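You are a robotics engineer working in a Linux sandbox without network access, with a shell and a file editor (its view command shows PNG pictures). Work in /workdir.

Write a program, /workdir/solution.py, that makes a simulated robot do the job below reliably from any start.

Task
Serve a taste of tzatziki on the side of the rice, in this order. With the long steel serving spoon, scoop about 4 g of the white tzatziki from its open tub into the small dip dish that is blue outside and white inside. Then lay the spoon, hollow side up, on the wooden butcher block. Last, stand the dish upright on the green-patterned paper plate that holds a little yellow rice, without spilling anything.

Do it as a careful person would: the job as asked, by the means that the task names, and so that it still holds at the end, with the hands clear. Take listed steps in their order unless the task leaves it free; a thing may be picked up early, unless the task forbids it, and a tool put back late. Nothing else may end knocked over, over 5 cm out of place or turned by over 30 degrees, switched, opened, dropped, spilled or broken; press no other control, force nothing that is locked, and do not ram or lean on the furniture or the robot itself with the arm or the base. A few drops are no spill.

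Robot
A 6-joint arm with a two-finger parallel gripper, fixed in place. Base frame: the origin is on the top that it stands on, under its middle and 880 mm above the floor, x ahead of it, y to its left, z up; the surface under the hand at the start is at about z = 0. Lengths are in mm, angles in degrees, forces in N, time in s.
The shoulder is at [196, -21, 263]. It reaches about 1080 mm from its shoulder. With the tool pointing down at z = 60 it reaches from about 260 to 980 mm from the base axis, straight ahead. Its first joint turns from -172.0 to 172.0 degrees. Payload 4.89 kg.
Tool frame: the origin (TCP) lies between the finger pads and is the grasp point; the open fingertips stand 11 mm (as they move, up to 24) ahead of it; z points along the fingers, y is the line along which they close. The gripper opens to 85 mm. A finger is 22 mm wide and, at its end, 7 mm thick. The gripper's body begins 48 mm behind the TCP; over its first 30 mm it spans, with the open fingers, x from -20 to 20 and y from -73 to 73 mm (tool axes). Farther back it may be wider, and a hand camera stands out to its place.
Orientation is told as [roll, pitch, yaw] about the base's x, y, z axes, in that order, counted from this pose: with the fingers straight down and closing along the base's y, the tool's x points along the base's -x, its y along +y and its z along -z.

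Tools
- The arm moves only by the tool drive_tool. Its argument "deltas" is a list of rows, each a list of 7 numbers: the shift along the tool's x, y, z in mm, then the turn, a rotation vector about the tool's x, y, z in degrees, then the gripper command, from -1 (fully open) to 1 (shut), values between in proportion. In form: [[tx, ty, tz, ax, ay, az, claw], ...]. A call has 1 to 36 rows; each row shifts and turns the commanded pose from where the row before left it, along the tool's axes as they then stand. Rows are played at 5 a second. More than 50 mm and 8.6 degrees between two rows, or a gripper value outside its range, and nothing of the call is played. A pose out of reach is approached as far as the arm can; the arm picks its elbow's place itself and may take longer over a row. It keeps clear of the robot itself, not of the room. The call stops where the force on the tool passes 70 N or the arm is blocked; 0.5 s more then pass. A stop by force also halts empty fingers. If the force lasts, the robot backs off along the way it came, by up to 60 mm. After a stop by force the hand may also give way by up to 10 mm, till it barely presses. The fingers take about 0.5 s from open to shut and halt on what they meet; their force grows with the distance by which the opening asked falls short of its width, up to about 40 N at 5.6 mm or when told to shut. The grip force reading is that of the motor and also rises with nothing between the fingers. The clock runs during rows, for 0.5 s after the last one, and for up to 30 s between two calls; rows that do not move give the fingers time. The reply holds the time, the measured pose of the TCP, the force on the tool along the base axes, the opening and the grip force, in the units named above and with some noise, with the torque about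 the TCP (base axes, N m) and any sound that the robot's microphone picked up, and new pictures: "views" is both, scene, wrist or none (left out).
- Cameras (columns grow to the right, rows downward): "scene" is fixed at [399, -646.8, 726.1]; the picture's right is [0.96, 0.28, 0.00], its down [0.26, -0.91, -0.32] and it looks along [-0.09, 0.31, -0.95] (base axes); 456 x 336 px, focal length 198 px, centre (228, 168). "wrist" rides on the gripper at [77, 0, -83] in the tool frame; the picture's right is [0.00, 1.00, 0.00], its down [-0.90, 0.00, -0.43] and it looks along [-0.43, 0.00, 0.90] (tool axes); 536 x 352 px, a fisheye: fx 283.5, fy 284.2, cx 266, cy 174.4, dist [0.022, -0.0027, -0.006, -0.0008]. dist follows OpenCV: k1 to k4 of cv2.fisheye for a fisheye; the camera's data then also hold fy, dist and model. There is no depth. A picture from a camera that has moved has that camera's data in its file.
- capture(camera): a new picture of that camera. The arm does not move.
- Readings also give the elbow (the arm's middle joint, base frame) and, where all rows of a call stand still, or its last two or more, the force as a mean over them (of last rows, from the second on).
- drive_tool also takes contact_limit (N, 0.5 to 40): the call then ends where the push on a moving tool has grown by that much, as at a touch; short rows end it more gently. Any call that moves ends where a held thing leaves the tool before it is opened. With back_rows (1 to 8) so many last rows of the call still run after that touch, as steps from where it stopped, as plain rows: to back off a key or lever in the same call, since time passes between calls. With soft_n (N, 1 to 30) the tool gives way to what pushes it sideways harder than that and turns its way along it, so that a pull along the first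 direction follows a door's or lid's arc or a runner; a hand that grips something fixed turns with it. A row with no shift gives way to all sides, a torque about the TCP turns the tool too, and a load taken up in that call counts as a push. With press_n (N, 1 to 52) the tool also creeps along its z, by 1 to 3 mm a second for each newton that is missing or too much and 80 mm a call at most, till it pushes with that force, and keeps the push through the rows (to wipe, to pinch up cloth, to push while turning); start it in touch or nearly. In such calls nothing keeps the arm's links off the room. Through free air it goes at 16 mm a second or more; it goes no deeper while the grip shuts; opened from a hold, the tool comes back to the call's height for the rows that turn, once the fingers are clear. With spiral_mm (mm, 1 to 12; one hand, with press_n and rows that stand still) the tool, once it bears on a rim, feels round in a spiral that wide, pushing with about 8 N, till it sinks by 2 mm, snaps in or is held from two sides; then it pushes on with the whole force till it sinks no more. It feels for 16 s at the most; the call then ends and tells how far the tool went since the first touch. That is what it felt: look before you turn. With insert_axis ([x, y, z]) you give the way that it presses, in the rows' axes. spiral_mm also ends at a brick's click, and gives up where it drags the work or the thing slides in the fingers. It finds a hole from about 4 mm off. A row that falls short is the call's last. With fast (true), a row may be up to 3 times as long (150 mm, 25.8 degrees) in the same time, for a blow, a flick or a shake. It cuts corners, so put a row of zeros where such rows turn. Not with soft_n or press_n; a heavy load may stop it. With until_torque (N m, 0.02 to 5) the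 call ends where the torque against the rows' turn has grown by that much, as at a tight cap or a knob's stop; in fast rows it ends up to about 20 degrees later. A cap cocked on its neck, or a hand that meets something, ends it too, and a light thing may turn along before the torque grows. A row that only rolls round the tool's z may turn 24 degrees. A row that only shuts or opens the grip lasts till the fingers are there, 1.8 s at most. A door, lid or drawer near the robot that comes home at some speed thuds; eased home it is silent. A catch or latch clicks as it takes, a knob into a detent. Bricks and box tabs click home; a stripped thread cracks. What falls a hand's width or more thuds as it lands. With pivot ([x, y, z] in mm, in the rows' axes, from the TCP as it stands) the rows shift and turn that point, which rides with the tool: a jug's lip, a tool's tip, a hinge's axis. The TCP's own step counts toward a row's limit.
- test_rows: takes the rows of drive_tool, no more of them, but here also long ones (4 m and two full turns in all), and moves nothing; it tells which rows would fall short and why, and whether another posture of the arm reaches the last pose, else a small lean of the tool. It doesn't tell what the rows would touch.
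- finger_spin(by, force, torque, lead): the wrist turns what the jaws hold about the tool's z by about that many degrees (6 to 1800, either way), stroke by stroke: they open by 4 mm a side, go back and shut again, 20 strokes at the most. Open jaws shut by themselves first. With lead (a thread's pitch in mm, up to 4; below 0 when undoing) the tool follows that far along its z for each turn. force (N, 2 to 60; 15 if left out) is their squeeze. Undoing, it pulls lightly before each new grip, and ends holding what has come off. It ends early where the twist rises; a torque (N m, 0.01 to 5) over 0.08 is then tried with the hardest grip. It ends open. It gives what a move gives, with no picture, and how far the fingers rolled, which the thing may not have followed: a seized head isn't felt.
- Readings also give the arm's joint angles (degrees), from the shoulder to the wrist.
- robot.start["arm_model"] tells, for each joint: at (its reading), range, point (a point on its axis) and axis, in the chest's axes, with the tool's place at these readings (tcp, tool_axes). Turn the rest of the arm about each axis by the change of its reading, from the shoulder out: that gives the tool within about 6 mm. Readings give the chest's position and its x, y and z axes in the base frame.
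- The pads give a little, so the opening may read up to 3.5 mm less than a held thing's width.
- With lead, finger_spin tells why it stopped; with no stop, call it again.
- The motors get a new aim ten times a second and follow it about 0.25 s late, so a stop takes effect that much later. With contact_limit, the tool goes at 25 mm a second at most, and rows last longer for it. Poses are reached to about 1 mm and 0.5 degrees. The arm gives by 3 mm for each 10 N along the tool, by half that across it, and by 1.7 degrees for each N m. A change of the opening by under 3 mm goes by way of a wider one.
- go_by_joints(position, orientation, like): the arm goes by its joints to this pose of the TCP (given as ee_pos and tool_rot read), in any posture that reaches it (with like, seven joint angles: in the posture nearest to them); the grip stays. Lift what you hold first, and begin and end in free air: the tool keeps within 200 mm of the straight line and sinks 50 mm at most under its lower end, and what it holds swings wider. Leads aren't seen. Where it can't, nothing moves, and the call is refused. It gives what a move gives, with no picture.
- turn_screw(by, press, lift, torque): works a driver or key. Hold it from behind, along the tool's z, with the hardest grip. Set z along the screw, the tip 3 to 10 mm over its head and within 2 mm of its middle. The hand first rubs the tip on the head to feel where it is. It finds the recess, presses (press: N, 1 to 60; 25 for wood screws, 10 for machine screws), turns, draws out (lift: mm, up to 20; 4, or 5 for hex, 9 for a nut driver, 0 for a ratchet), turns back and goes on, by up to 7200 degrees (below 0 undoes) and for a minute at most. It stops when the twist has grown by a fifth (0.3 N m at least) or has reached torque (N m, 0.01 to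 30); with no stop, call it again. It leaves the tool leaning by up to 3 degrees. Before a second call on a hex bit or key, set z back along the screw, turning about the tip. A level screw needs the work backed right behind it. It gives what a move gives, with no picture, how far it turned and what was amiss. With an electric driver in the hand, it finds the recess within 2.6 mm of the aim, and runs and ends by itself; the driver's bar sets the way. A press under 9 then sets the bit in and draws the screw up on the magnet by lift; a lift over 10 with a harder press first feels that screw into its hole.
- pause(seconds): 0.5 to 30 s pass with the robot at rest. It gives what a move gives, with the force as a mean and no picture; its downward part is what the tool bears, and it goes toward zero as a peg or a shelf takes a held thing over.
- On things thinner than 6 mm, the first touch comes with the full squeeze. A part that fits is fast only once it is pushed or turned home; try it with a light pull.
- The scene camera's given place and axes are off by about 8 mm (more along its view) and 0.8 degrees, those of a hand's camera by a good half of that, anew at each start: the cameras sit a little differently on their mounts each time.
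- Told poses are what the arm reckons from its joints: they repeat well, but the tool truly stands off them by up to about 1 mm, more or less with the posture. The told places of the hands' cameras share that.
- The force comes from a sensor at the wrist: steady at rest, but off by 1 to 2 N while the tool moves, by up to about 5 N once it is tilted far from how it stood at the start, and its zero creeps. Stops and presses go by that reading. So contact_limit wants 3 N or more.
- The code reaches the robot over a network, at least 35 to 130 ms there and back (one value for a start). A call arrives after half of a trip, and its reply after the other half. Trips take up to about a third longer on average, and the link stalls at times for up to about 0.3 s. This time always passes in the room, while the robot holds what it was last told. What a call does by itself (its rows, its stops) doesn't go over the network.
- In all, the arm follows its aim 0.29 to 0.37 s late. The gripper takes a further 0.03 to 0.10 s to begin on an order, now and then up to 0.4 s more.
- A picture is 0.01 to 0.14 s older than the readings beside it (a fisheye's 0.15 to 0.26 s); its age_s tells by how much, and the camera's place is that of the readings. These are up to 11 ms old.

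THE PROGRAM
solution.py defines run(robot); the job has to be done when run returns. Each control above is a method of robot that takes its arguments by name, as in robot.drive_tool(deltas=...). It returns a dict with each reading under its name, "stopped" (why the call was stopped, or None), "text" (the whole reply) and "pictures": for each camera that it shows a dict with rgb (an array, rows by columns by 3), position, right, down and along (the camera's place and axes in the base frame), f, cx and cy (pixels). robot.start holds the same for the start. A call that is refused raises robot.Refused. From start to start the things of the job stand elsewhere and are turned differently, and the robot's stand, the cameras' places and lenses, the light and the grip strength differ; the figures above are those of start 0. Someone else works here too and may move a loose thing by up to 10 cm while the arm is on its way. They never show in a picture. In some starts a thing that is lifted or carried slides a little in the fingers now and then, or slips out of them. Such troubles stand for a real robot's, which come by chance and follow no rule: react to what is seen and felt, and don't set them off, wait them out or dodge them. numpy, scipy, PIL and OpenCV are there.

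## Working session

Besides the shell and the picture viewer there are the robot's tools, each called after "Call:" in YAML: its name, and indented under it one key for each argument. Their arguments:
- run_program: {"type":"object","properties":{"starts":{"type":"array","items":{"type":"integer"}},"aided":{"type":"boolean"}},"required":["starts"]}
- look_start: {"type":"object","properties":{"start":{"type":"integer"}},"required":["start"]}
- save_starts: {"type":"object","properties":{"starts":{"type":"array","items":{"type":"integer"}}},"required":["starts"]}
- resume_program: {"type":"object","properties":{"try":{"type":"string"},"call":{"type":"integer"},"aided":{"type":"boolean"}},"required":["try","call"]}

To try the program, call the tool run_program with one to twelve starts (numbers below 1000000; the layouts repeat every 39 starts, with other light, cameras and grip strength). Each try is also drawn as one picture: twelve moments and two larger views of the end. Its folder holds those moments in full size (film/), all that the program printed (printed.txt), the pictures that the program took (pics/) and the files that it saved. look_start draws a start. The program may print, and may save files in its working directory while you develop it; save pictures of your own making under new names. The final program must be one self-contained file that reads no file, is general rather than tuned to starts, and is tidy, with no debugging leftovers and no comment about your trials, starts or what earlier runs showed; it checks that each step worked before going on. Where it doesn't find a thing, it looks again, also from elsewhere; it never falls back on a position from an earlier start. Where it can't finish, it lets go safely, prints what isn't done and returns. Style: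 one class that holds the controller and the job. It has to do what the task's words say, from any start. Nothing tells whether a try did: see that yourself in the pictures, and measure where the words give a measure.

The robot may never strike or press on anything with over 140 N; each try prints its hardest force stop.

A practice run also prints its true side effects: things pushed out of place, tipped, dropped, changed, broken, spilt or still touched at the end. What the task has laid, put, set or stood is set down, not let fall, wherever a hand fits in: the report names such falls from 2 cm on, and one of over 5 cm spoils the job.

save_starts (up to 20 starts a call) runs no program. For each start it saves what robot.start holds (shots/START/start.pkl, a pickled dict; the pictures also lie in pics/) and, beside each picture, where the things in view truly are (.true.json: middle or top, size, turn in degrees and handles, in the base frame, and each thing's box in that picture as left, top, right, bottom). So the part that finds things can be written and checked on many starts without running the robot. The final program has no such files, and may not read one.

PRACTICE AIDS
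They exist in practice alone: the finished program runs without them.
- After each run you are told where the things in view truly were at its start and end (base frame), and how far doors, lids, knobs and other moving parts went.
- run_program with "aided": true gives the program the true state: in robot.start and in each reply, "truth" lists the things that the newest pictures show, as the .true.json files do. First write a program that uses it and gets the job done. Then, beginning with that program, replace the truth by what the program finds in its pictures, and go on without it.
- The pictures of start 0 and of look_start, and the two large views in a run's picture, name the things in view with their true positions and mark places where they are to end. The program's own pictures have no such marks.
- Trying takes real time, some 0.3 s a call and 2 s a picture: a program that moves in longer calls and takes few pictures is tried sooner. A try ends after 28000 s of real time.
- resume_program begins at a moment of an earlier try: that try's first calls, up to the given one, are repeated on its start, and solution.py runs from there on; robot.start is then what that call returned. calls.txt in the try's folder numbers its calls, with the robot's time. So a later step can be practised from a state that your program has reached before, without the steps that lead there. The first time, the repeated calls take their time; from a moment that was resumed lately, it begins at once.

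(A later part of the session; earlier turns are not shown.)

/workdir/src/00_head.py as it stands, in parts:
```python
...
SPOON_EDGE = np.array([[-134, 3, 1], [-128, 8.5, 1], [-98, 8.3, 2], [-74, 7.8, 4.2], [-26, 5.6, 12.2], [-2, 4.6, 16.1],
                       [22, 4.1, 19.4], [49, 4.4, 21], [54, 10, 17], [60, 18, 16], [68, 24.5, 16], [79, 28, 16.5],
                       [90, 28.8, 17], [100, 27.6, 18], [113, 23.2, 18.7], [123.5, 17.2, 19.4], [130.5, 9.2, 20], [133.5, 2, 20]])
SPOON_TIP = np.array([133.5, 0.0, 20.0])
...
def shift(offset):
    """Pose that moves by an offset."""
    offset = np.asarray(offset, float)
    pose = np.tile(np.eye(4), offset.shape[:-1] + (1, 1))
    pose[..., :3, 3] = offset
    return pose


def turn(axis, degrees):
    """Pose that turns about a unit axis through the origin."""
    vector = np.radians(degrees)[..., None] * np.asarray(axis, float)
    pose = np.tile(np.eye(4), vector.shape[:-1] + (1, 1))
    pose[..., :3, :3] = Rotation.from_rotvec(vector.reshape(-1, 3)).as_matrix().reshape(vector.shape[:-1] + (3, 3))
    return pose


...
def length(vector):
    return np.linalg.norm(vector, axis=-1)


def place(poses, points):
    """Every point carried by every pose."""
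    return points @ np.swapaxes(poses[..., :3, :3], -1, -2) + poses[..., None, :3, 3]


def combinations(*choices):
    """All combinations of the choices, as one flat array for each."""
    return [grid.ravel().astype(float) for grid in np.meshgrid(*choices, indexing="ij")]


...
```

View /workdir/w/m.png

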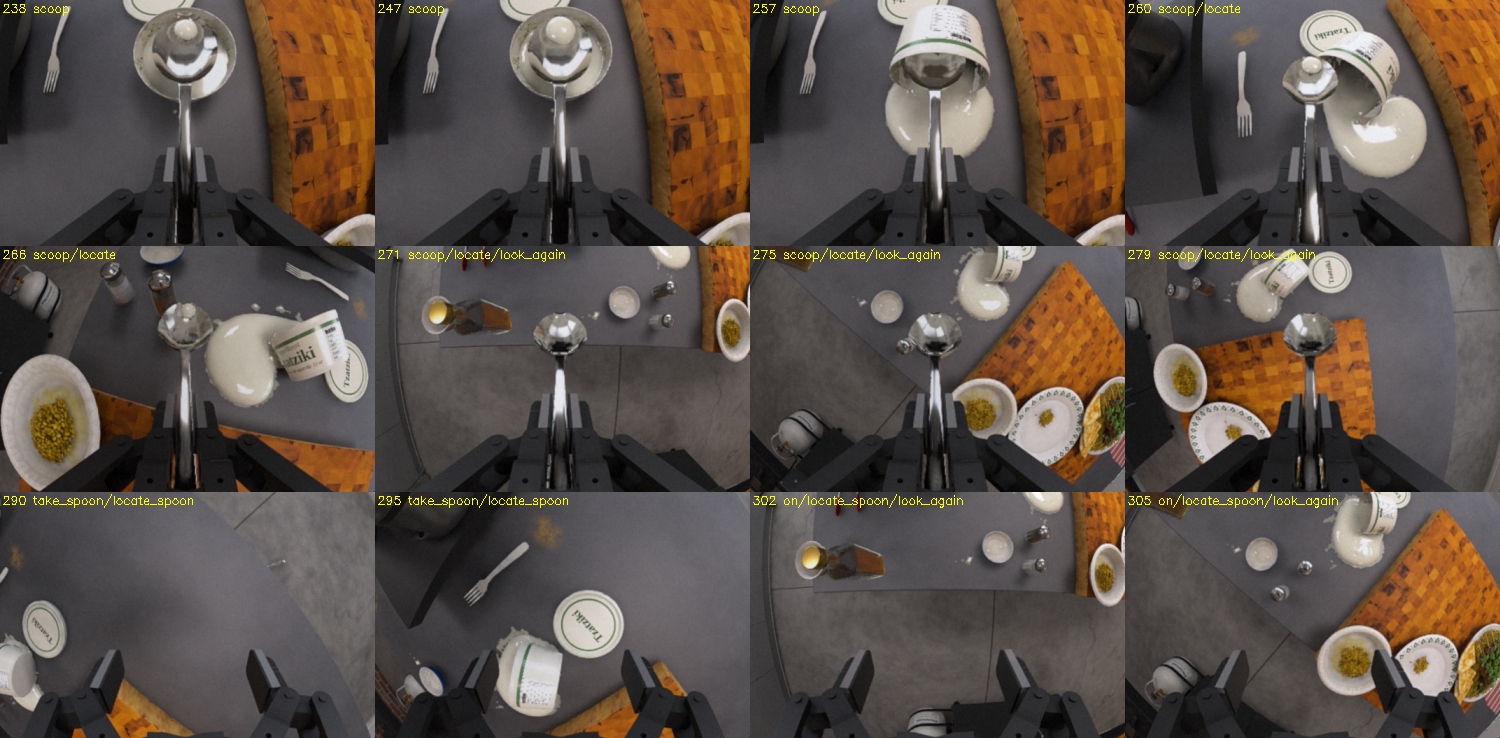

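```bash
cd /workdir; cat > /tmp/c.py <<'E'
exec(open('dev/off.py').read())
# underside of the bowl as a half ellipsoid + neck
u,v=combinations(np.linspace(0,1,9),np.arange(0,360,10)); r=np.sin(u*np.pi/2)
bowl=np.column_stack([93+40.5*r*np.cos(np.radians(v)),28.5*r*np.sin(np.radians(v)),17.5*(1-np.cos(u*np.pi/2))])
pts=np.vstack([bowl,SPOON_EDGE-[0,0,2]])
def gap(T):
    p=place(T,pts); rr=length(p[:,:2]); z=p[:,2]; wall=43+9.5*np.clip(z,0,67)/67
    d=np.where(z>67,np.hypot(z-67,np.maximum(np.abs(rr-54)-1.5,0)),np.where(rr<58,wall-rr,rr-58))
    return d[p[:,0]<0].min(),d[p[:,0]>0].min(initial=99),z.min()
pin=shift([-13,0,17])
for pitch,ahead in((37,25),(37,33),(37,36),(42,33),(32,35),(47,30)):
    for h in(31,24):
        row=[]
        for slip in(0,4,8,12,16,20):
            g=np.array([gap(shift([ahead,0,z])@turn(Y,pitch)@shift(-SPOON_TIP)@pin@turn(Y,slip)@np.linalg.inv(pin)) for z in np.linspace(77,h,12)]).min(0)
            row.append('%d:%4.0f/%2.0f/%3.0f'%(slip,*g))
        print(pitch,ahead,h,' '.join(row))
E
python /tmp/c.py; grep -h refit_grasp runs/03[234]_start{42,119,197,79,112}/trace.txt 2>/dev/null | sed 's/.*(\[//; s/\].*//' | awk -F, '$4>1.5{printf "%s ", $4}'
```

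```text
37 25 31 0:  10/23/ 25 4:   6/23/ 18 8:   2/27/ 11 12:  -2/34/  4 16:  -7/99/ -1 20: -10/99/ -7
37 25 24 0:   9/22/ 18 4:   5/22/ 11 8:   1/26/  4 12:  -3/33/ -3 16:  -8/99/ -8 20: -11/99/-14
37 33 31 0:  18/15/ 25 4:  14/21/ 18 8:  10/22/ 11 12:   6/24/  4 16:   1/33/ -1 20:  -4/99/ -7
37 33 24 0:  17/14/ 18 4:  13/20/ 11 8:   9/21/  4 12:   5/23/ -3 16:  -0/33/ -8 20:  -5/99/-14
37 36 31 0:  21/12/ 25 4:  17/18/ 18 8:  13/21/ 11 12:   9/21/  4 16:   4/26/ -1 20:  -1/99/ -7
37 36 24 0:  20/11/ 18 4:  16/17/ 11 8:  12/20/  4 12:   8/20/ -3 16:   3/25/ -8 20:  -2/99/-14
42 33 31 0:  21/15/ 26 4:  18/21/ 19 8:  14/22/ 13 12:   9/24/  7 16:   4/41/  2 20:  -2/99/ -3
42 33 24 0:  21/14/ 19 4:  17/20/ 12 8:  13/21/  6 12:   8/23/  0 16:   3/41/ -5 20:  -3/99/-10
32 35 31 0:  16/13/ 24 4:  13/18/ 17 8:   9/20/  9 12:   5/21/  2 16:   0/25/ -5 20:  -4/41/-11
32 35 24 0:  15/12/ 17 4:  12/17/ 10 8:   8/19/  2 12:   4/20/ -5 16:  -1/25/-12 20:  -5/41/-18
47 30 31 0:  22/19/ 27 4:  19/22/ 21 8:  15/23/ 15 12:  10/31/ 10 16:   4/99/  5 20:  -2/99/  1
47 30 24 0:  21/18/ 20 4:  18/21/ 14 8:  14/22/  8 12:   9/30/  3 16:   3/99/ -2 20:  -3/99/ -6
 5.2  3.2  1.6  6.2  4.0  2.1  2.5  7.8  8.0  18.3  6.3  2.6  6.8  4.3  6.1  4.4  2.4  1.9  8.2  4.1  3.7 
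```

```bash
cd /workdir; wc -l src/*.py; cat src/00_head.py src/10_move.py
```

```text
  195 src/00_head.py
  198 src/10_move.py
  131 src/20_see.py
  213 src/30_find.py
  145 src/40_plan.py
  337 src/50_job.py
 1219 total
"""Serve a taste of tzatziki: spoon it into the dip dish, lay the spoon on the block, stand the dish by the rice.

Lengths are in mm and angles in degrees. A pose is a 4 x 4 matrix in the base frame, and most
helpers take whole arrays of poses, so that many ways of doing a step are weighed at once.
"""
import cv2
import numpy as np
from scipy import ndimage, optimize
from scipy.spatial.transform import Rotation, Slerp

X, Y, Z = np.eye(3)

# The arm, and the joint ranges in which it keeps clear of itself and of its stand.
SHOULDER = np.array([60.0, 0.0, 263.0])
UPPER_ARM, FOREARM, WRIST_SIDE, WRIST_DROP, HAND_LENGTH = 425.0, 392.2, 133.6, 100.0, 242.0
JOINT_LOW = np.array([-104, -30, 8, -60, 22, -173])
JOINT_HIGH = np.array([135, 105, 151, 265, 158, 173])
STAND_HALF, STAND_TOP, COLUMN_RADIUS = np.array([160, 140]), 80.0, 100.0
DOWN = np.diag([-1.0, 1.0, -1.0, 1.0])
CAMERA = np.array([77.0, 0.0, -83.0])
FINGER_REACH, FINGER_HALF_WIDTH = 24.0, 11.0
OPEN, SHUT = -1.0, 1.0

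# Balls (x, y, z, radius) that cover the hand, in the tool frame.
HAND = np.array([[0, -20, -24, 14], [0, 20, -24, 14], [0, -36, -50, 17], [0, 36, -50, 17], [0, -53, -72, 17],
                 [0, 53, -72, 17], [0, 0, -60, 24], [0, 0, -105, 44], [0, 0, -160, 46], [0, 0, -242, 62],
                 [82, -18, -98, 26], [82, 18, -98, 26], [55, 0, -130, 25]], float)

# The spoon lies along x, hollow side up, with the origin on the table under its middle.
SPOON_EDGE = np.array([[-134, 3, 1], [-128, 8.5, 1], [-98, 8.3, 2], [-74, 7.8, 4.2], [-26, 5.6, 12.2], [-2, 4.6, 16.1],
                       [22, 4.1, 19.4], [49, 4.4, 21], [54, 10, 17], [60, 18, 16], [68, 24.5, 16], [79, 28, 16.5],
                       [90, 28.8, 17], [100, 27.6, 18], [113, 23.2, 18.7], [123.5, 17.2, 19.4], [130.5, 9.2, 20], [133.5, 2, 20]])
SPOON_TIP = np.array([133.5, 0.0, 20.0])
BOWL_MIDDLE = np.array([93.0, 0.0, 17.5])
BOWL_HALF_LENGTH, BOWL_HALF_WIDTH = 40.5, 28.5
SPOON = np.array([[-128, 0, 2, 8], [-95, 0, 4, 8], [-60, 0, 8, 8], [25, 0, 21, 6], [75, 0, 16, 16], [112, 0, 16, 16]], float)

# Radius and height of the rims of the round things, and the heights of what things stand on.
RIMS = {"tub": (55.0, 67.0), "dish": (42.0, 30.0), "plate": (128.0, 26.0)}
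DISH, DISH_FLARE = np.array([[0.0, 0.0, 36.0, 42.0]]), 17.0
BLOCK_TOP, PLATE_FLOOR, LADEN_TOP = 60.0, 63.0, 160.0

# Scooping: the spoon's pitch in the tub and on the way; how far past the tub's middle and how low its tip first goes.
DIP_PITCH, CARRY_PITCH, DIP_AHEAD, DIP_HEIGHT = 37.0, 15.0, 25.0, 31.0

# The helping in grams, the least that will do, and how wide the helping is as a dollop in the spoon.
HELPING, ENOUGH, HELPING_WIDTH = 4.0, 2.8, 22.0

# The map of the surroundings: square cells, and levels of the same size above each.
MAP_CELL, MAP_SHAPE, MAP_LEVELS = 10.0, (160, 240), 32
MAP_CELLS = np.dstack([*(MAP_CELL * np.indices(MAP_SHAPE)), np.zeros(MAP_SHAPE)]) - [250, 1200, 0]


def shift(offset):
    """Pose that moves by an offset."""
    offset = np.asarray(offset, float)
    pose = np.tile(np.eye(4), offset.shape[:-1] + (1, 1))
    pose[..., :3, 3] = offset
    return pose


def turn(axis, degrees):
    """Pose that turns about a unit axis through the origin."""
    vector = np.radians(degrees)[..., None] * np.asarray(axis, float)
    pose = np.tile(np.eye(4), vector.shape[:-1] + (1, 1))
    pose[..., :3, :3] = Rotation.from_rotvec(vector.reshape(-1, 3)).as_matrix().reshape(vector.shape[:-1] + (3, 3))
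    return pose


def heading(degrees):
    """Level unit vector."""
    angle = np.radians(degrees)
    return np.stack([np.cos(angle), np.sin(angle), 0 * angle], -1)


def bearing(vector):
    """Direction of a vector as seen from above."""
    return np.degrees(np.arctan2(vector[..., 1], vector[..., 0]))


def roll_of(pose):
    """How far a pose's y axis rises above the level."""
    return np.degrees(np.arcsin(pose[2, 1]))


def level_of(pose):
    """Height of what a lying thing rests on: the table or the block."""
    return BLOCK_TOP * (pose[2, 3] > BLOCK_TOP / 2)


def wrap(degrees):
    return (degrees + 180) % 360 - 180


def length(vector):
    return np.linalg.norm(vector, axis=-1)


def place(poses, points):
    """Every point carried by every pose."""
    return points @ np.swapaxes(poses[..., :3, :3], -1, -2) + poses[..., None, :3, 3]


def combinations(*choices):
    """All combinations of the choices, as one flat array for each."""
    return [grid.ravel().astype(float) for grid in np.meshgrid(*choices, indexing="ij")]


def search(score, candidates, spread):
    """The values that score highest: the best few candidates, bettered by ever finer trials about them."""
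    scatter = np.random.default_rng(0).normal(size=(120, len(spread))) * spread
    for scale in (1, 1, 0.6, 0.35, 0.2):
        leaders = candidates[np.argsort(-score(candidates))[:5]]
        candidates = np.concatenate([leaders, (leaders[:, None] + scale * scatter).reshape(-1, len(spread))])
    return candidates[score(candidates).argmax()]


def joints(poses):
    """Joint angles for tool poses, with the elbow up; NaN where they are out of reach."""
    x, z = poses[..., :3, 0], poses[..., :3, 2]
    wrist = poses[..., :3, 3] - HAND_LENGTH * z - SHOULDER
    with np.errstate(invalid="ignore", divide="ignore"):
        base = np.radians(bearing(wrist)) - np.arcsin(WRIST_SIDE / length(wrist[..., :2]))
        ahead = heading(np.degrees(base))
        sway = np.arccos((z * np.cross(Z, ahead)).sum(-1))
        lean = np.arctan2(-(z * ahead).sum(-1), -z[..., 2])
        out = (wrist * ahead).sum(-1) - WRIST_DROP * np.cos(lean)
        up = wrist[..., 2] + WRIST_DROP * np.sin(lean)
        elbow = np.arccos((out ** 2 + up ** 2 - UPPER_ARM ** 2 - FOREARM ** 2) / (2 * UPPER_ARM * FOREARM))
    shoulder = np.arctan2(out, up) - np.arctan2(FOREARM * np.sin(elbow), UPPER_ARM + FOREARM * np.cos(elbow))
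    zero = np.sin(lean)[..., None] * Z - np.cos(lean)[..., None] * ahead
    roll = np.arctan2((x * np.cross(z, zero)).sum(-1), (x * zero).sum(-1))
    return np.degrees(np.stack([base, shoulder, elbow, shoulder + elbow - lean, sway, roll], -1))


def slack(poses):
    """Degrees left to the nearest joint limit along each run of poses; below zero it can't be followed."""
    q = joints(poses)
    left = np.minimum(q - JOINT_LOW, JOINT_HIGH - q).min(-1)
    left = np.minimum(left, np.maximum(q[..., 1] + 13, 15 - q[..., 0]))
    left = np.nan_to_num(left, nan=-90.0).min(-1)
    return np.where((np.abs(np.diff(q[..., 5], axis=-1)) > 180).any(-1), -90.0, left)


def project(shot, points):
    """Pixel (column, row) of points in a picture of the fisheye camera."""
    local = (points - shot["pose"][:3, 3]) @ shot["pose"][:3, :3]
    off_axis = np.maximum(np.hypot(local[..., 0], local[..., 1]), 1e-6)
    angle = np.minimum(np.arctan2(off_axis, local[..., 2]), 1.35)
    radius = angle * np.polyval([*shot["dist"][::-1], 1.0], angle ** 2) / off_axis
    return local[..., :2] * radius[..., None] * shot["focal"] + shot["centre"]


def unproject(shot, pixels, height):
    """Points at the given height that show at these pixels."""
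    flat = (np.asarray(pixels, float) - shot["centre"]) / shot["focal"]
    radius = np.maximum(length(flat), 1e-9)
    angle = radius
    for _ in range(6):
        angle = radius / np.polyval([*shot["dist"][::-1], 1.0], angle ** 2)
    rays = np.concatenate([flat * (np.sin(angle) / radius)[..., None], np.cos(angle)[..., None]], -1)
    rays, eye = rays @ shot["pose"][:3, :3].T, shot["pose"][:3, 3]
    return eye + rays * ((height - eye[2]) / rays[..., 2])[..., None]


def sample(image, pixels):
    """Values of an image at a two-dimensional array of pixels; zero outside it."""
    return cv2.remap(image, pixels.astype(np.float32), None, cv2.INTER_LINEAR)


def plane(middle, half, cell, height):
    """Square grid of points about a middle; its first index runs along x and its second along y."""
    steps = np.arange(-round(half / cell), round(half / cell) + 1) * cell
    x, y = np.meshgrid(middle[0] + steps, middle[1] + steps, indexing="ij")
    return np.stack([x, y, np.full_like(x, height)], -1)


class TzatzikiServer:
    """Drives the arm, finds the things with the wrist camera and does the job."""

    def __init__(self, robot):
        self.robot = robot
        self.reading = robot.start
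        self.claw = OPEN
        self.held, self.fit_for_work = None, False
        self.seat = self.grasp = np.eye(4)
        self.camera_fix = np.eye(4)
        self.shots, self.bumps = [], []
        self.room = np.full(MAP_SHAPE + (MAP_LEVELS,), 200.0)
        self.where = {}
        self.spoon = None
        self.tip_height = DIP_HEIGHT
        self.load = self.served = 0.0
        self.pours = 0

    # ---------------------------------------------------------------- moving

    @property
    def pose(self):
        pose = shift(self.reading["ee_pos"])
        pose[:3, :3] = Rotation.from_euler("xyz", self.reading["tool_rot"], degrees=True).as_matrix()
        return pose @ DOWN

    def rows(self, poses, speed, spin):
        """Rows that lead through the poses at an even pace, in mm and degrees a second."""
        poses = np.concatenate([self.pose[None], np.reshape(poses, (-1, 4, 4))])
        turns = Rotation.from_matrix(poses[:, :3, :3])
        seconds = np.maximum(length(np.diff(poses[:, :3, 3], axis=0)) / speed,
                             np.degrees((turns[:-1].inv() * turns[1:]).magnitude()) / spin)
        times = np.concatenate([[0], np.cumsum(seconds + 1e-6)])
        ticks = np.linspace(0, times[-1], int(np.ceil(times[-1] * 5)) + 1)
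        points = np.stack([np.interp(ticks, times, poses[:, axis, 3]) for axis in range(3)], -1)
        turns = Slerp(times, turns)(ticks)
        moves = turns[:-1].inv().apply(np.diff(points, axis=0))
        twists = (turns[:-1].inv() * turns[1:]).as_rotvec(degrees=True)
        return np.column_stack([moves, twists, np.full(len(moves), self.claw)]).tolist()

    def follow(self, poses, speed=200, spin=40, touch=None):
        """Move through the poses. With touch (N), stop at such a push and tell whether it came."""
        rows = self.rows(poses, speed, spin) + [[0.0] * 6 + [self.claw]]
        options = {"contact_limit": touch} if touch else {}
        for part in np.array_split(rows, -(-len(rows) // 36)):
            self.reading = self.robot.drive_tool(deltas=part.tolist(), views="none", **options)
            self.check_hold()
            if "out of reach" in self.reading["text"]:
                raise RuntimeError("the arm fell short of a pose")
            if self.reading["stopped"]:
                if touch:
                    return True
                raise RuntimeError("the arm was stopped: " + self.reading["stopped"])
        return False

    def wait(self, seconds):
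        self.reading = self.robot.pause(seconds=seconds)
        self.check_hold()

    def set_claw(self, claw):
        self.claw = claw
        self.reading = self.robot.drive_tool(deltas=[[0.0] * 6 + [claw]] * 3, views="none")

    def check_hold(self):
        """If the fingers have lost their thing, expect it on whatever is under them and break off."""
        if self.held and self.reading["width"] < 0.6:
            name, pose = self.held, self.pose @ np.linalg.inv(self.grasp)
            on_block = (length(MAP_CELLS[self.block][:, :2] - pose[:2, 3]) < MAP_CELL).any()
            self.note_resting(shift([*pose[:2, 3], on_block * BLOCK_TOP]) @ turn(Z, bearing(pose[:3, 0])))
            raise RuntimeError(f"the {name} slipped out of the fingers")

    def note_resting(self, pose):
        """Remember that the thing has left the hand for this pose."""
        if self.held == "spoon":
            self.spoon, self.load = pose, 0.0
        else:
            self.where[self.held] = pose[:3, 3]
        self.held = None

    def allowed(self, poses):
        """Whether the robot itself agrees that it can follow the poses from where it stands."""
        rows = self.rows(poses, 1000, 150)
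        try:
            return "short" not in self.robot.test_rows(deltas=rows)["text"]
        except self.robot.Refused:
            return True

    def clearance(self, poses, balls):
        """Least gap between the mapped things and balls that ride on each run of poses."""
        cells = np.moveaxis((place(poses, balls[:, :3]) - MAP_CELLS[0, 0]) / MAP_CELL - Z / 2, -1, 0)
        above = np.maximum(cells[2] - MAP_LEVELS + 1, 0) * MAP_CELL
        gaps = ndimage.map_coordinates(self.room, cells, order=1, mode="nearest") + above - balls[:, 3]
        return gaps.min((-1, -2))

    @staticmethod
    def carried(grasp, balls):
        """Balls that cover the hand and a thing held in this grasp, in the tool frame."""
        return np.vstack([HAND, np.column_stack([place(np.linalg.inv(grasp), balls[:, :3]), balls[:, 3]])])

    def body(self):
        """Balls that cover the hand as it is now."""
        if self.held:
            return self.carried(self.grasp, SPOON if self.held == "spoon" else DISH)
        return np.vstack([HAND, [[0, -40, 5, 14], [0, 40, 5, 14]]])

    @staticmethod
    def routes(start, goal):
        """Ways round the base from one pose to another that keep the tool's tilt, and the detour of each."""
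        share = np.linspace(0, 1, 25)
        bump = np.minimum(1, 5 * np.minimum(share, 1 - share))
        lift, pull = combinations([0, 30, 60, 100, 160, 240], [0, 50, 120, 250, -80, -180])
        first, last = joints(start), joints(goal)
        expected = np.nan_to_num((last[0] - last[5]) - (first[0] - first[5]))
        change = Rotation.from_matrix(goal[:3, :3] @ start[:3, :3].T).as_quat()
        yaw = expected + wrap(np.degrees(2 * np.arctan2(change[2], change[3])) - expected)
        ends = Rotation.from_matrix([start[:3, :3], (turn(Z, -yaw) @ goal)[:3, :3]])
        attitude = np.tile(np.eye(4), (len(share), 1, 1))
        attitude[:, :3, :3] = Slerp([0, 1], ends)(share).as_matrix()
        a, b = start[:3, 3] - SHOULDER, goal[:3, 3] - SHOULDER
        angle = bearing(a) + share * (bearing(b) - bearing(a))
        radius = length(a[:2]) + share * (length(b[:2]) - length(a[:2])) - pull[:, None] * np.sin(np.pi * share)
        height = a[2] + share * (b[2] - a[2]) + lift[:, None] * bump
        points = SHOULDER + radius[..., None] * heading(angle) + height[..., None] * Z
        return shift(points) @ turn(Z, yaw * share) @ attitude, lift + 0.7 * np.abs(pull)

    def route(self, run):
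        """The best way through free air to the start of a run that the arm can then follow, if there is one."""
        routes, detour = self.routes(self.pose, run[0])
        left = slack(routes[:, 1:])
        gap = self.clearance(routes[:, 2:-2], self.body())
        cost = detour + 12 * np.maximum(0, 30 - gap) + 10 * np.maximum(0, 4 - left)
        cost[left < min(-1, slack(routes[0, :1]))] = np.inf
        for best in np.argsort(cost)[:4]:
            if np.isfinite(cost[best]) and self.allowed(np.concatenate([routes[best, 1:], run])):
                return routes[best, 1:]
        return None

    def strain(self, runs, balls):
        """Cost of each run of tool poses for coming near joint limits or things; infinite out of reach."""
        left, gap = slack(runs), self.clearance(runs, balls)
        cost = 3 * np.maximum(0, 14 - left) + 3 * np.maximum(0, 25 - gap) + 10 * np.maximum(0, 3 - gap)
        for bump in self.bumps:
            cost += 5 * np.maximum(0, 40 - length(place(runs[:, -1], HAND[:, :3]) - place(bump, HAND[:, :3])).mean(-1))
        return np.where(left < 0, np.inf, cost)

    def approach(self, runs, cost):
        """Go to the start of the cheapest run that can be reached and followed, and tell which it is."""
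        cost = cost + 0.06 * np.nan_to_num(np.abs(joints(runs[:, 0]) - joints(self.pose))).max(-1)
        order = [best for best in np.argsort(cost)[:25] if np.isfinite(cost[best])]
        for best in order:
            way = self.route(runs[best])
            if way is not None:
                self.follow(way, *((130, 30) if self.held else (220, 40)))
                return best
        if self.held or not order:
            raise RuntimeError("there is no way to the next pose")
        self.go_by_joints(runs[order[0], 0])
        return order[0]

    def go_to(self, run):
        """Go to the start of a run."""
        self.approach(run[None], np.zeros(1))

    def go_by_joints(self, goal):
        orientation = Rotation.from_matrix((goal @ DOWN)[:3, :3]).as_euler("xyz", degrees=True)
        self.reading = self.robot.go_by_joints(position=goal[:3, 3].tolist(), orientation=orientation.tolist(),
                                               like=np.insert(joints(goal), 2, 0.0).tolist())

    def rise(self, height):
        """Lift the hand, drawing it toward the base where the arm would not reach otherwise."""
        inward = -heading(bearing(self.pose[:3, 3] - SHOULDER))
        goals = shift(height * Z + np.array([0, 10, 25, 50, 90, -20, -50])[:, None] * inward) @ self.pose
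        self.follow(goals[np.argmax(np.minimum(slack(goals[:, None]), 0))], 80)

    # ---------------------------------------------------------------- taking pictures

    def shoot(self):
        """Take a wrist picture with the arm at rest."""
        picture = self.robot.capture(camera="wrist")["pictures"]["wrist"]
        told = shift(picture["position"])
        axes = np.column_stack([picture["right"], picture["down"], picture["along"]])
        told[:3, :3] = Rotation.from_matrix(axes).as_matrix()
        return {"rgb": np.asarray(picture["rgb"], np.float32), "told": told, "pose": told @ self.camera_fix,
                "focal": np.array([picture["f"], picture["fy"]]), "centre": np.array([picture["cx"], picture["cy"]]),
                "dist": np.array(picture["dist"]), "width": self.reading["width"], "hidden": []}

    def look_from_above(self, angle, radius, lean=0):
        """Add a wide picture from high over the table."""
        goal = shift(SHOULDER * [1, 1, 0] + radius * heading(angle) + 410 * Z) @ turn(Z, angle) @ turn(Y, lean) @ DOWN
        if slack(goal[None]) > 0:
            self.go_to(goal[None])
            self.shots.append(self.shoot())

    def look_at(self, target, distance, earlier=(), dislike=np.zeros_like):
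        """A close picture of a point, from as steeply above as is handy and from another side than the earlier ones.

        A held thing stays about level. dislike gives a cost for each yaw of the hand.
        """
        if self.held:
            pitches, asides = ([8, 16], [-0.42, 0.42]) if self.held == "spoon" else (0, 0)
            yaws, leans, sides = combinations(np.arange(0, 360, 15), pitches, asides)
            attitudes = turn(Z, yaws) @ turn(Y, leans) @ self.grasp
            sights = np.column_stack([-0.2 + 0 * sides, sides, 1 + 0 * sides])
        else:
            yaws, leans, sides = combinations(np.arange(0, 360, 15), [0, 15, 30, 45], np.arange(0, 360, 45))
            attitudes = turn(heading(sides), leans) @ turn(Z, yaws) @ DOWN
            sights = np.array([[-0.27, 0, 1]])
        attitudes[:, :3, 3] = 0
        poses = shift(target) @ attitudes @ shift(-distance * sights / length(sights)[:, None] - CAMERA)
        eyes = place(poses, CAMERA[None])[:, 0]
        cost = self.strain(poses[:, None], self.body() + [0, 0, 0, 15]) + 0.3 * leans + dislike(yaws)
        cost += np.degrees(np.arccos(np.clip((eyes[:, 2] - target[2]) / distance, -1, 1)))
        for shot in earlier:
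            cost += 120 * np.maximum(0, 0.55 - length(eyes - shot["pose"][:3, 3]) / distance)
        self.approach(poses[:, None], cost)
        return self.shoot()
```

```bash
cd /workdir; cat src/50_job.py
```

```text
    # ---------------------------------------------------------------- finding the things

    def survey(self):
        """Look over the table, calibrate the camera on the block, and map what stands where."""
        side = 1 if bearing(self.pose[:3, 3] - SHOULDER) < 0 else -1
        self.shots = []
        for angle in (-62, 0, 62):
            self.look_from_above(side * angle, 490, 15)
        for angle in (31, -31, 100, -85):
            if self.map_block():
                break
            self.look_from_above(angle, 700)
        if not self.map_block():
            raise RuntimeError("the butcher block is not to be seen")
        toward = bearing(MAP_CELLS[self.block].mean(0) - SHOULDER)
        for angle in (36, 0, -36):
            self.look_from_above(toward + side * angle, 760)
        self.map_block()
        middle = MAP_CELLS.reshape(-1, 3)[ndimage.distance_transform_edt(self.free_wood).argmax()] + BLOCK_TOP * Z
        close = []
        for yaw, distance in ((-100, 290), (-35, 230), (35, 300), (100, 250)):
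            wanted = bearing(middle - SHOULDER) + yaw
            close.append(self.look_at(middle, distance, close[-2:], lambda yaws: np.abs(wrap(yaws - wanted))))
        if not self.fit_camera(close, middle):
            raise RuntimeError("the block's grain is not to be made out")
        self.shots += close
        self.map_block()
        self.map_heights()
        self.map_room()

    def look_again(self, attempt):
        """Add wide pictures from new places, for a thing that has not been found."""
        toward = bearing(MAP_CELLS[self.block].mean(0) - SHOULDER)
        first = len(self.shots)
        for angle in np.array([-60, -20, 20, 60]) + 13 * (attempt % 3 - 1):
            self.look_from_above(toward + angle, *((740, 0) if attempt % 2 else (520, 15)))
        return self.shots[first:]

    def locate(self, name):
        """Find the tub, the dish or the plate, make sure of it from two sides, and return those pictures."""
        radius, top = RIMS[name]
        wide, guess, skip = self.shots, self.where.get(name), []
        for attempt in range(6):
            if guess is None:
                on_block = name == "plate" or (name == "dish" and attempt % 3 == 2)
                guess = self.find_rim(name, wide, MAP_CELLS[self.block].mean(0) + on_block * BLOCK_TOP * Z, 800, 3.0, skip)[0]
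            shots, middle = [], guess
            for _ in range(2):
                shots.append(self.look_at(middle + top * Z, 200 + radius, shots))
                middle, score = self.find_rim(name, shots[-1:], middle, 130, 1.5)
            middle, score = self.find_rim(name, shots, middle, 20, 1.5)
            if score > 0.47 and (name != "dish" or any(self.shows_blue_rim(shot, middle) for shot in shots)):
                self.where[name] = self.fit_rim(name, shots, middle)
                self.dbg = (self.where[name], score)
                return shots
            skip.append(guess)
            guess = None
            if attempt % 2 == 0:
                wide = self.look_again(attempt // 2)
        raise RuntimeError(f"the {name} is not to be found")

    def locate_spoon(self):
        """Find the lying spoon and make sure of its pose from two sides."""
        wide, guess, skip = self.shots, self.spoon, []
        for attempt in range(8):
            if guess is None:
                reach, level = (350, BLOCK_TOP) if attempt % 4 == 3 else (850, 0.0)
                guess = self.find_spoon(wide, MAP_CELLS[self.block].mean(0), reach, 5.0, level, skip)[0]
            shots, pose, level = [], guess, level_of(guess)
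            for _ in range(4):
                along = bearing(pose[:3, 0])
                shots = shots[-1:] + [self.look_at(pose[:3, 3] + 12 * Z, 300, shots[-1:], lambda yaws: 15 * heading(yaws - along)[:, 0] ** 2)]
                pose, likeness = self.find_spoon(shots, pose[:3, 3], 130, 3.0, level)
                if len(shots) == 2 and not 0.32 < likeness < 0.43:
                    break
            self.dbg = (pose, likeness, roll_of(pose))
            if likeness > 0.39:
                self.spoon = pose
                self.shots += shots
                return
            skip.append(guess[:3, 3])
            guess = None
            if attempt % 2 == 0:
                wide = self.look_again(attempt // 2)
        raise RuntimeError("the spoon is not to be found")

    def stays(self, name, shot):
        """Whether a picture shows the thing still where it was found."""
        if name == "spoon":
            pose, edges = self.fit_spoon([shot], self.spoon)
            moved = length((pose - self.spoon) @ np.append(BOWL_MIDDLE, 1))
            self.dbg = (edges, moved)
            return edges > 0.24 and moved < 6
        middle, score = self.find_rim(name, [shot], self.where[name], 14, 1.5)
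        self.dbg = (score, length(middle - self.where[name]))
        return score > 0.25 and length(middle - self.where[name]) < 6

    def watch(self, name):
        """Picture taken with a thing in hand over another; if that one is not in place, find it anew and start over."""
        shot = self.shoot()
        if self.held == "spoon":
            self.refit_grasp(shot)
        if not self.stays(name, shot):
            self.rise(40)
            self.locate(name)
            raise RuntimeError(f"the {name} is not where it was seen")
        return shot

    def remap(self):
        """Carve the map anew and take the things of the job out of it, since their places are known."""
        self.map_heights()
        for name, middle in self.where.items():
            self.erase(middle[None], RIMS[name][0] + 12)
        self.erase(place(self.spoon, np.linspace(-130, 130, 14)[:, None] * X), 48)
        self.map_room()

    # ---------------------------------------------------------------- taking and setting down

    def take(self, name, run, width):
        """From the start of a run, come down on a thing while it stays in place, grip it and lift it."""
        self.set_claw(1 - 2 * width / 85)
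        for step, pose in enumerate(run):
            blocked = step and self.follow(pose, 25, touch=7) and length(self.pose[:3, 3] - run[-1, :3, 3]) > 5
            if blocked:
                self.bumps.append(run[-1])
            if blocked or not self.stays(name, self.shoot()):
                self.follow(run[max(step - 1, 0)::-1], 50)
                raise RuntimeError(f"the way to the {name} is blocked" if blocked else f"the {name} is not where it was seen")
        self.set_claw(SHUT)
        self.held, self.fit_for_work = name, False
        self.seat = self.grasp = np.linalg.inv(self.spoon if name == "spoon" else shift(self.where[name])) @ self.pose
        self.check_hold()
        self.follow(shift(20 * Z) @ self.pose, 30)

    def set_down(self, goal):
        """Lower the held thing until it rests at a pose, and let go."""
        self.follow(shift(25 * Z) @ goal @ self.seat, 50)
        self.follow(shift(-2.5 * Z) @ goal @ self.seat, 15, touch=10 if self.held == "spoon" else 5)
        if self.pose[2, 3] > (goal @ self.seat)[2, 3] + 12:
            raise RuntimeError(f"something is in the way of the {self.held}")
        self.note_resting(goal)
        self.release()

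    def release(self):
        """Open the fingers a little and draw the hand back."""
        width = self.reading["width"]
        self.set_claw(1 - 2 * min(width + (20 if width > 6.5 else 12), 85) / 85)
        self.follow(self.pose @ shift(-26 * Z), 40)
        self.rise(60)

    def put_back(self):
        """Set the held thing down where it was taken."""
        goal = self.spoon if self.held == "spoon" else shift(self.where["dish"])
        self.map_room(self.held)
        self.go_to(self.descents(goal @ self.seat))
        self.set_down(goal)

    def move_spoon(self, places, cost):
        """Take the lying spoon in any way that serves, and set it down at the best of these places."""
        grasp, width, goal = self.plan_fetch(places, cost)
        run = self.descents(self.spoon @ grasp)
        self.go_to(run)
        self.take("spoon", run, width)
        self.go_to(np.stack([shift(30 * Z) @ goal, goal]) @ self.seat)
        self.set_down(goal)

    def take_spoon(self):
        """Get the spoon into the hand, held for scooping; move it first if it lies badly for that."""
        for _ in range(4):
            self.locate_spoon()
            self.remap()
            grasps, cost = self.working_grasps()
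            runs = self.descents(self.spoon @ turn(X, -roll_of(self.spoon)) @ grasps)
            direct = cost + self.strain(runs, HAND[2:])
            if direct.min() < cost.min() + 60 and abs(roll_of(self.spoon)) < 8:
                self.take("spoon", runs[self.approach(runs, direct)], 30)
                self.fit_for_work = True
                self.rise(40)
                return
            self.move_spoon(*self.better_places())
        raise RuntimeError("the spoon could not be taken")

    def spoon_sits_well(self):
        """Whether the spoon is held for scooping and still sits much as it was taken."""
        slip = self.seat @ np.linalg.inv(self.grasp)
        strayed = length(place(slip, SPOON_TIP[None])[0] - SPOON_TIP)
        return self.fit_for_work and self.reading["width"] > 7 and abs(roll_of(slip)) < 14 and strayed < 32

    # ---------------------------------------------------------------- the three steps

    def scoop(self, wanted):
        """Dip the spoon, deeper or less deep each time, until it holds about that many grams or has slid too far."""
        self.map_room("tub")
        headings, runs, cost = self.scoop_choices(self.grasp)
        best = self.approach(runs, cost)
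        self.follow(runs[best, -1], 60)
        self.watch("tub")
        for attempt in range(9):
            run = self.scoop_runs(self.where["tub"], headings[best], self.tip_height) @ self.grasp
            self.follow(run[1], 60)
            self.follow(run[2], 40)
            self.follow(run[3:], 50)
            self.wait(2)
            load = self.weigh_load(self.watch("tub"))
            excess = load - wanted
            if load and abs(excess) < min(0.75 + 0.1 * attempt, 1.15):
                self.load = load
                return
            self.tip_height = np.clip(self.tip_height + np.clip(excess * (0.6 if excess > 0 else 2.2), -4, 3), 15, 45)
            if not self.spoon_sits_well():
                return
        self.tip_height = DIP_HEIGHT - 4
        raise RuntimeError("the spoon did not take up the right amount")

    def pour(self):
        """Carry the spoon to the dish and tip it until it is empty."""
        self.map_room()
        (headings, sides), runs, cost = self.pour_choices(self.grasp)
        best = self.approach(runs, cost)
        run = self.pour_runs(self.where["dish"], headings[best], sides[best])
        self.watch("dish")
        self.follow(run[1] @ self.grasp, 50, 25)
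        if not self.weigh_load(self.watch("dish")):
            self.load = 0.0
            raise RuntimeError("the tzatziki is no longer in the spoon")
        load = self.load
        self.served, self.load, self.pours = self.served + load, 0.0, self.pours + 1
        for _ in range(2):
            self.follow(run[2:] @ self.grasp, 45, 25)
            self.wait(3)
            self.follow(run[3::-1] @ self.grasp, 70, 35)
            if not 1 < self.weigh_load(self.watch("dish")) < load + 1:
                break
        self.dbg = (headings[best], sides[best])

    def dose(self):
        """Spoon the helping into the dish, taking the spoon anew whenever it has slid too far in the fingers."""
        for _ in range(20):
            if self.served >= ENOUGH:
                return
            if not self.held:
                self.take_spoon()
            elif self.load:
                self.pour()
            elif self.spoon_sits_well():
                self.scoop(HELPING - self.served)
            else:
                self.put_back()
        raise RuntimeError("the spoon keeps sliding in the fingers")

    def lay_spoon(self):
        """Lay the spoon on the bare part of the block and see that it lies there."""
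        if self.held:
            self.map_room()
            places, runs, cost = self.lay_choices(self.seat)
            self.set_down(places[self.approach(runs, cost)])
        else:
            self.locate_spoon()
            self.remap()
            self.move_spoon(*self.block_places())
        self.set_claw(OPEN)
        self.locate_spoon()
        if not level_of(self.spoon):
            raise RuntimeError("the spoon is not on the block")

    def take_dish(self, rice):
        """Pinch the dish's rim, on a side from which it can also be stood on the plate."""
        if not any(self.shows_dollop(shot) for shot in self.locate("dish")) and self.pours < 2:
            self.served = 0.0
            raise RuntimeError("the dish is empty")
        self.map_room("dish")
        grasps, cost = self.dish_grasps(rice)
        runs = self.descents(shift(self.where["dish"]) @ grasps)
        self.take("dish", runs[self.approach(runs, cost + self.strain(runs, HAND))], 20)

    def stand_dish(self):
        """Stand the dish on the plate beside the rice and see that it stands there."""
        if self.held or length(self.where["dish"] - self.where["plate"]) > 60:
            rice = self.find_rice(self.locate("plate"), self.where["plate"])
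            if not self.held:
                self.take_dish(rice)
            places, runs, cost = self.stand_choices(self.grasp, rice)
            best = self.approach(runs, cost)
            self.watch("plate")
            self.set_down(places[best])
        middle = self.where["dish"]
        if not (self.shows_blue_rim(self.shoot(), middle) or self.shows_blue_rim(self.look_at(middle, 260), middle)):
            self.locate("dish")
            raise RuntimeError("the dish is not where it was stood")

    def find_things(self):
        self.survey()
        for name in RIMS:
            self.shots += self.locate(name)

    def recover(self):
        """After a mishap, get the hand up into free air."""
        if not self.held:
            self.set_claw(0.4)
        self.rise(60)
        if not self.held:
            self.set_claw(OPEN)

    def let_go(self):
        """Put back what is in the hand, or else lower it onto what is under it."""
        if self.held and not self.attempt(self.put_back) and self.held:
            self.follow(shift(-self.pose[2, 3] * Z) @ self.pose, 25, touch=5)
            self.held = None
            self.release()

    def attempt(self, step):
        """Run a step and tell whether it went through."""
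        try:
            step()
        except (RuntimeError, ValueError, self.robot.Refused) as trouble:
            print(f"Trouble: {trouble}.")
            return False
        return True

    def serve(self):
        steps = [("finding the things", self.find_things), ("spooning the tzatziki into the dish", self.dose),
                 ("laying the spoon on the block", self.lay_spoon), ("standing the dish on the plate", self.stand_dish)]
        done = failures = 0
        while done < len(steps) and failures < 12:
            if self.attempt(steps[done][1]):
                done += 1
            else:
                failures += 1
                self.attempt(self.recover)
                done = done if self.served >= ENOUGH else min(done, 1)
        if done < len(steps):
            self.attempt(self.let_go)
            print("Not done: " + "; ".join(what for what, _ in steps[done:]) + ".")


def run(robot):
    TzatzikiServer(robot).serve()
```

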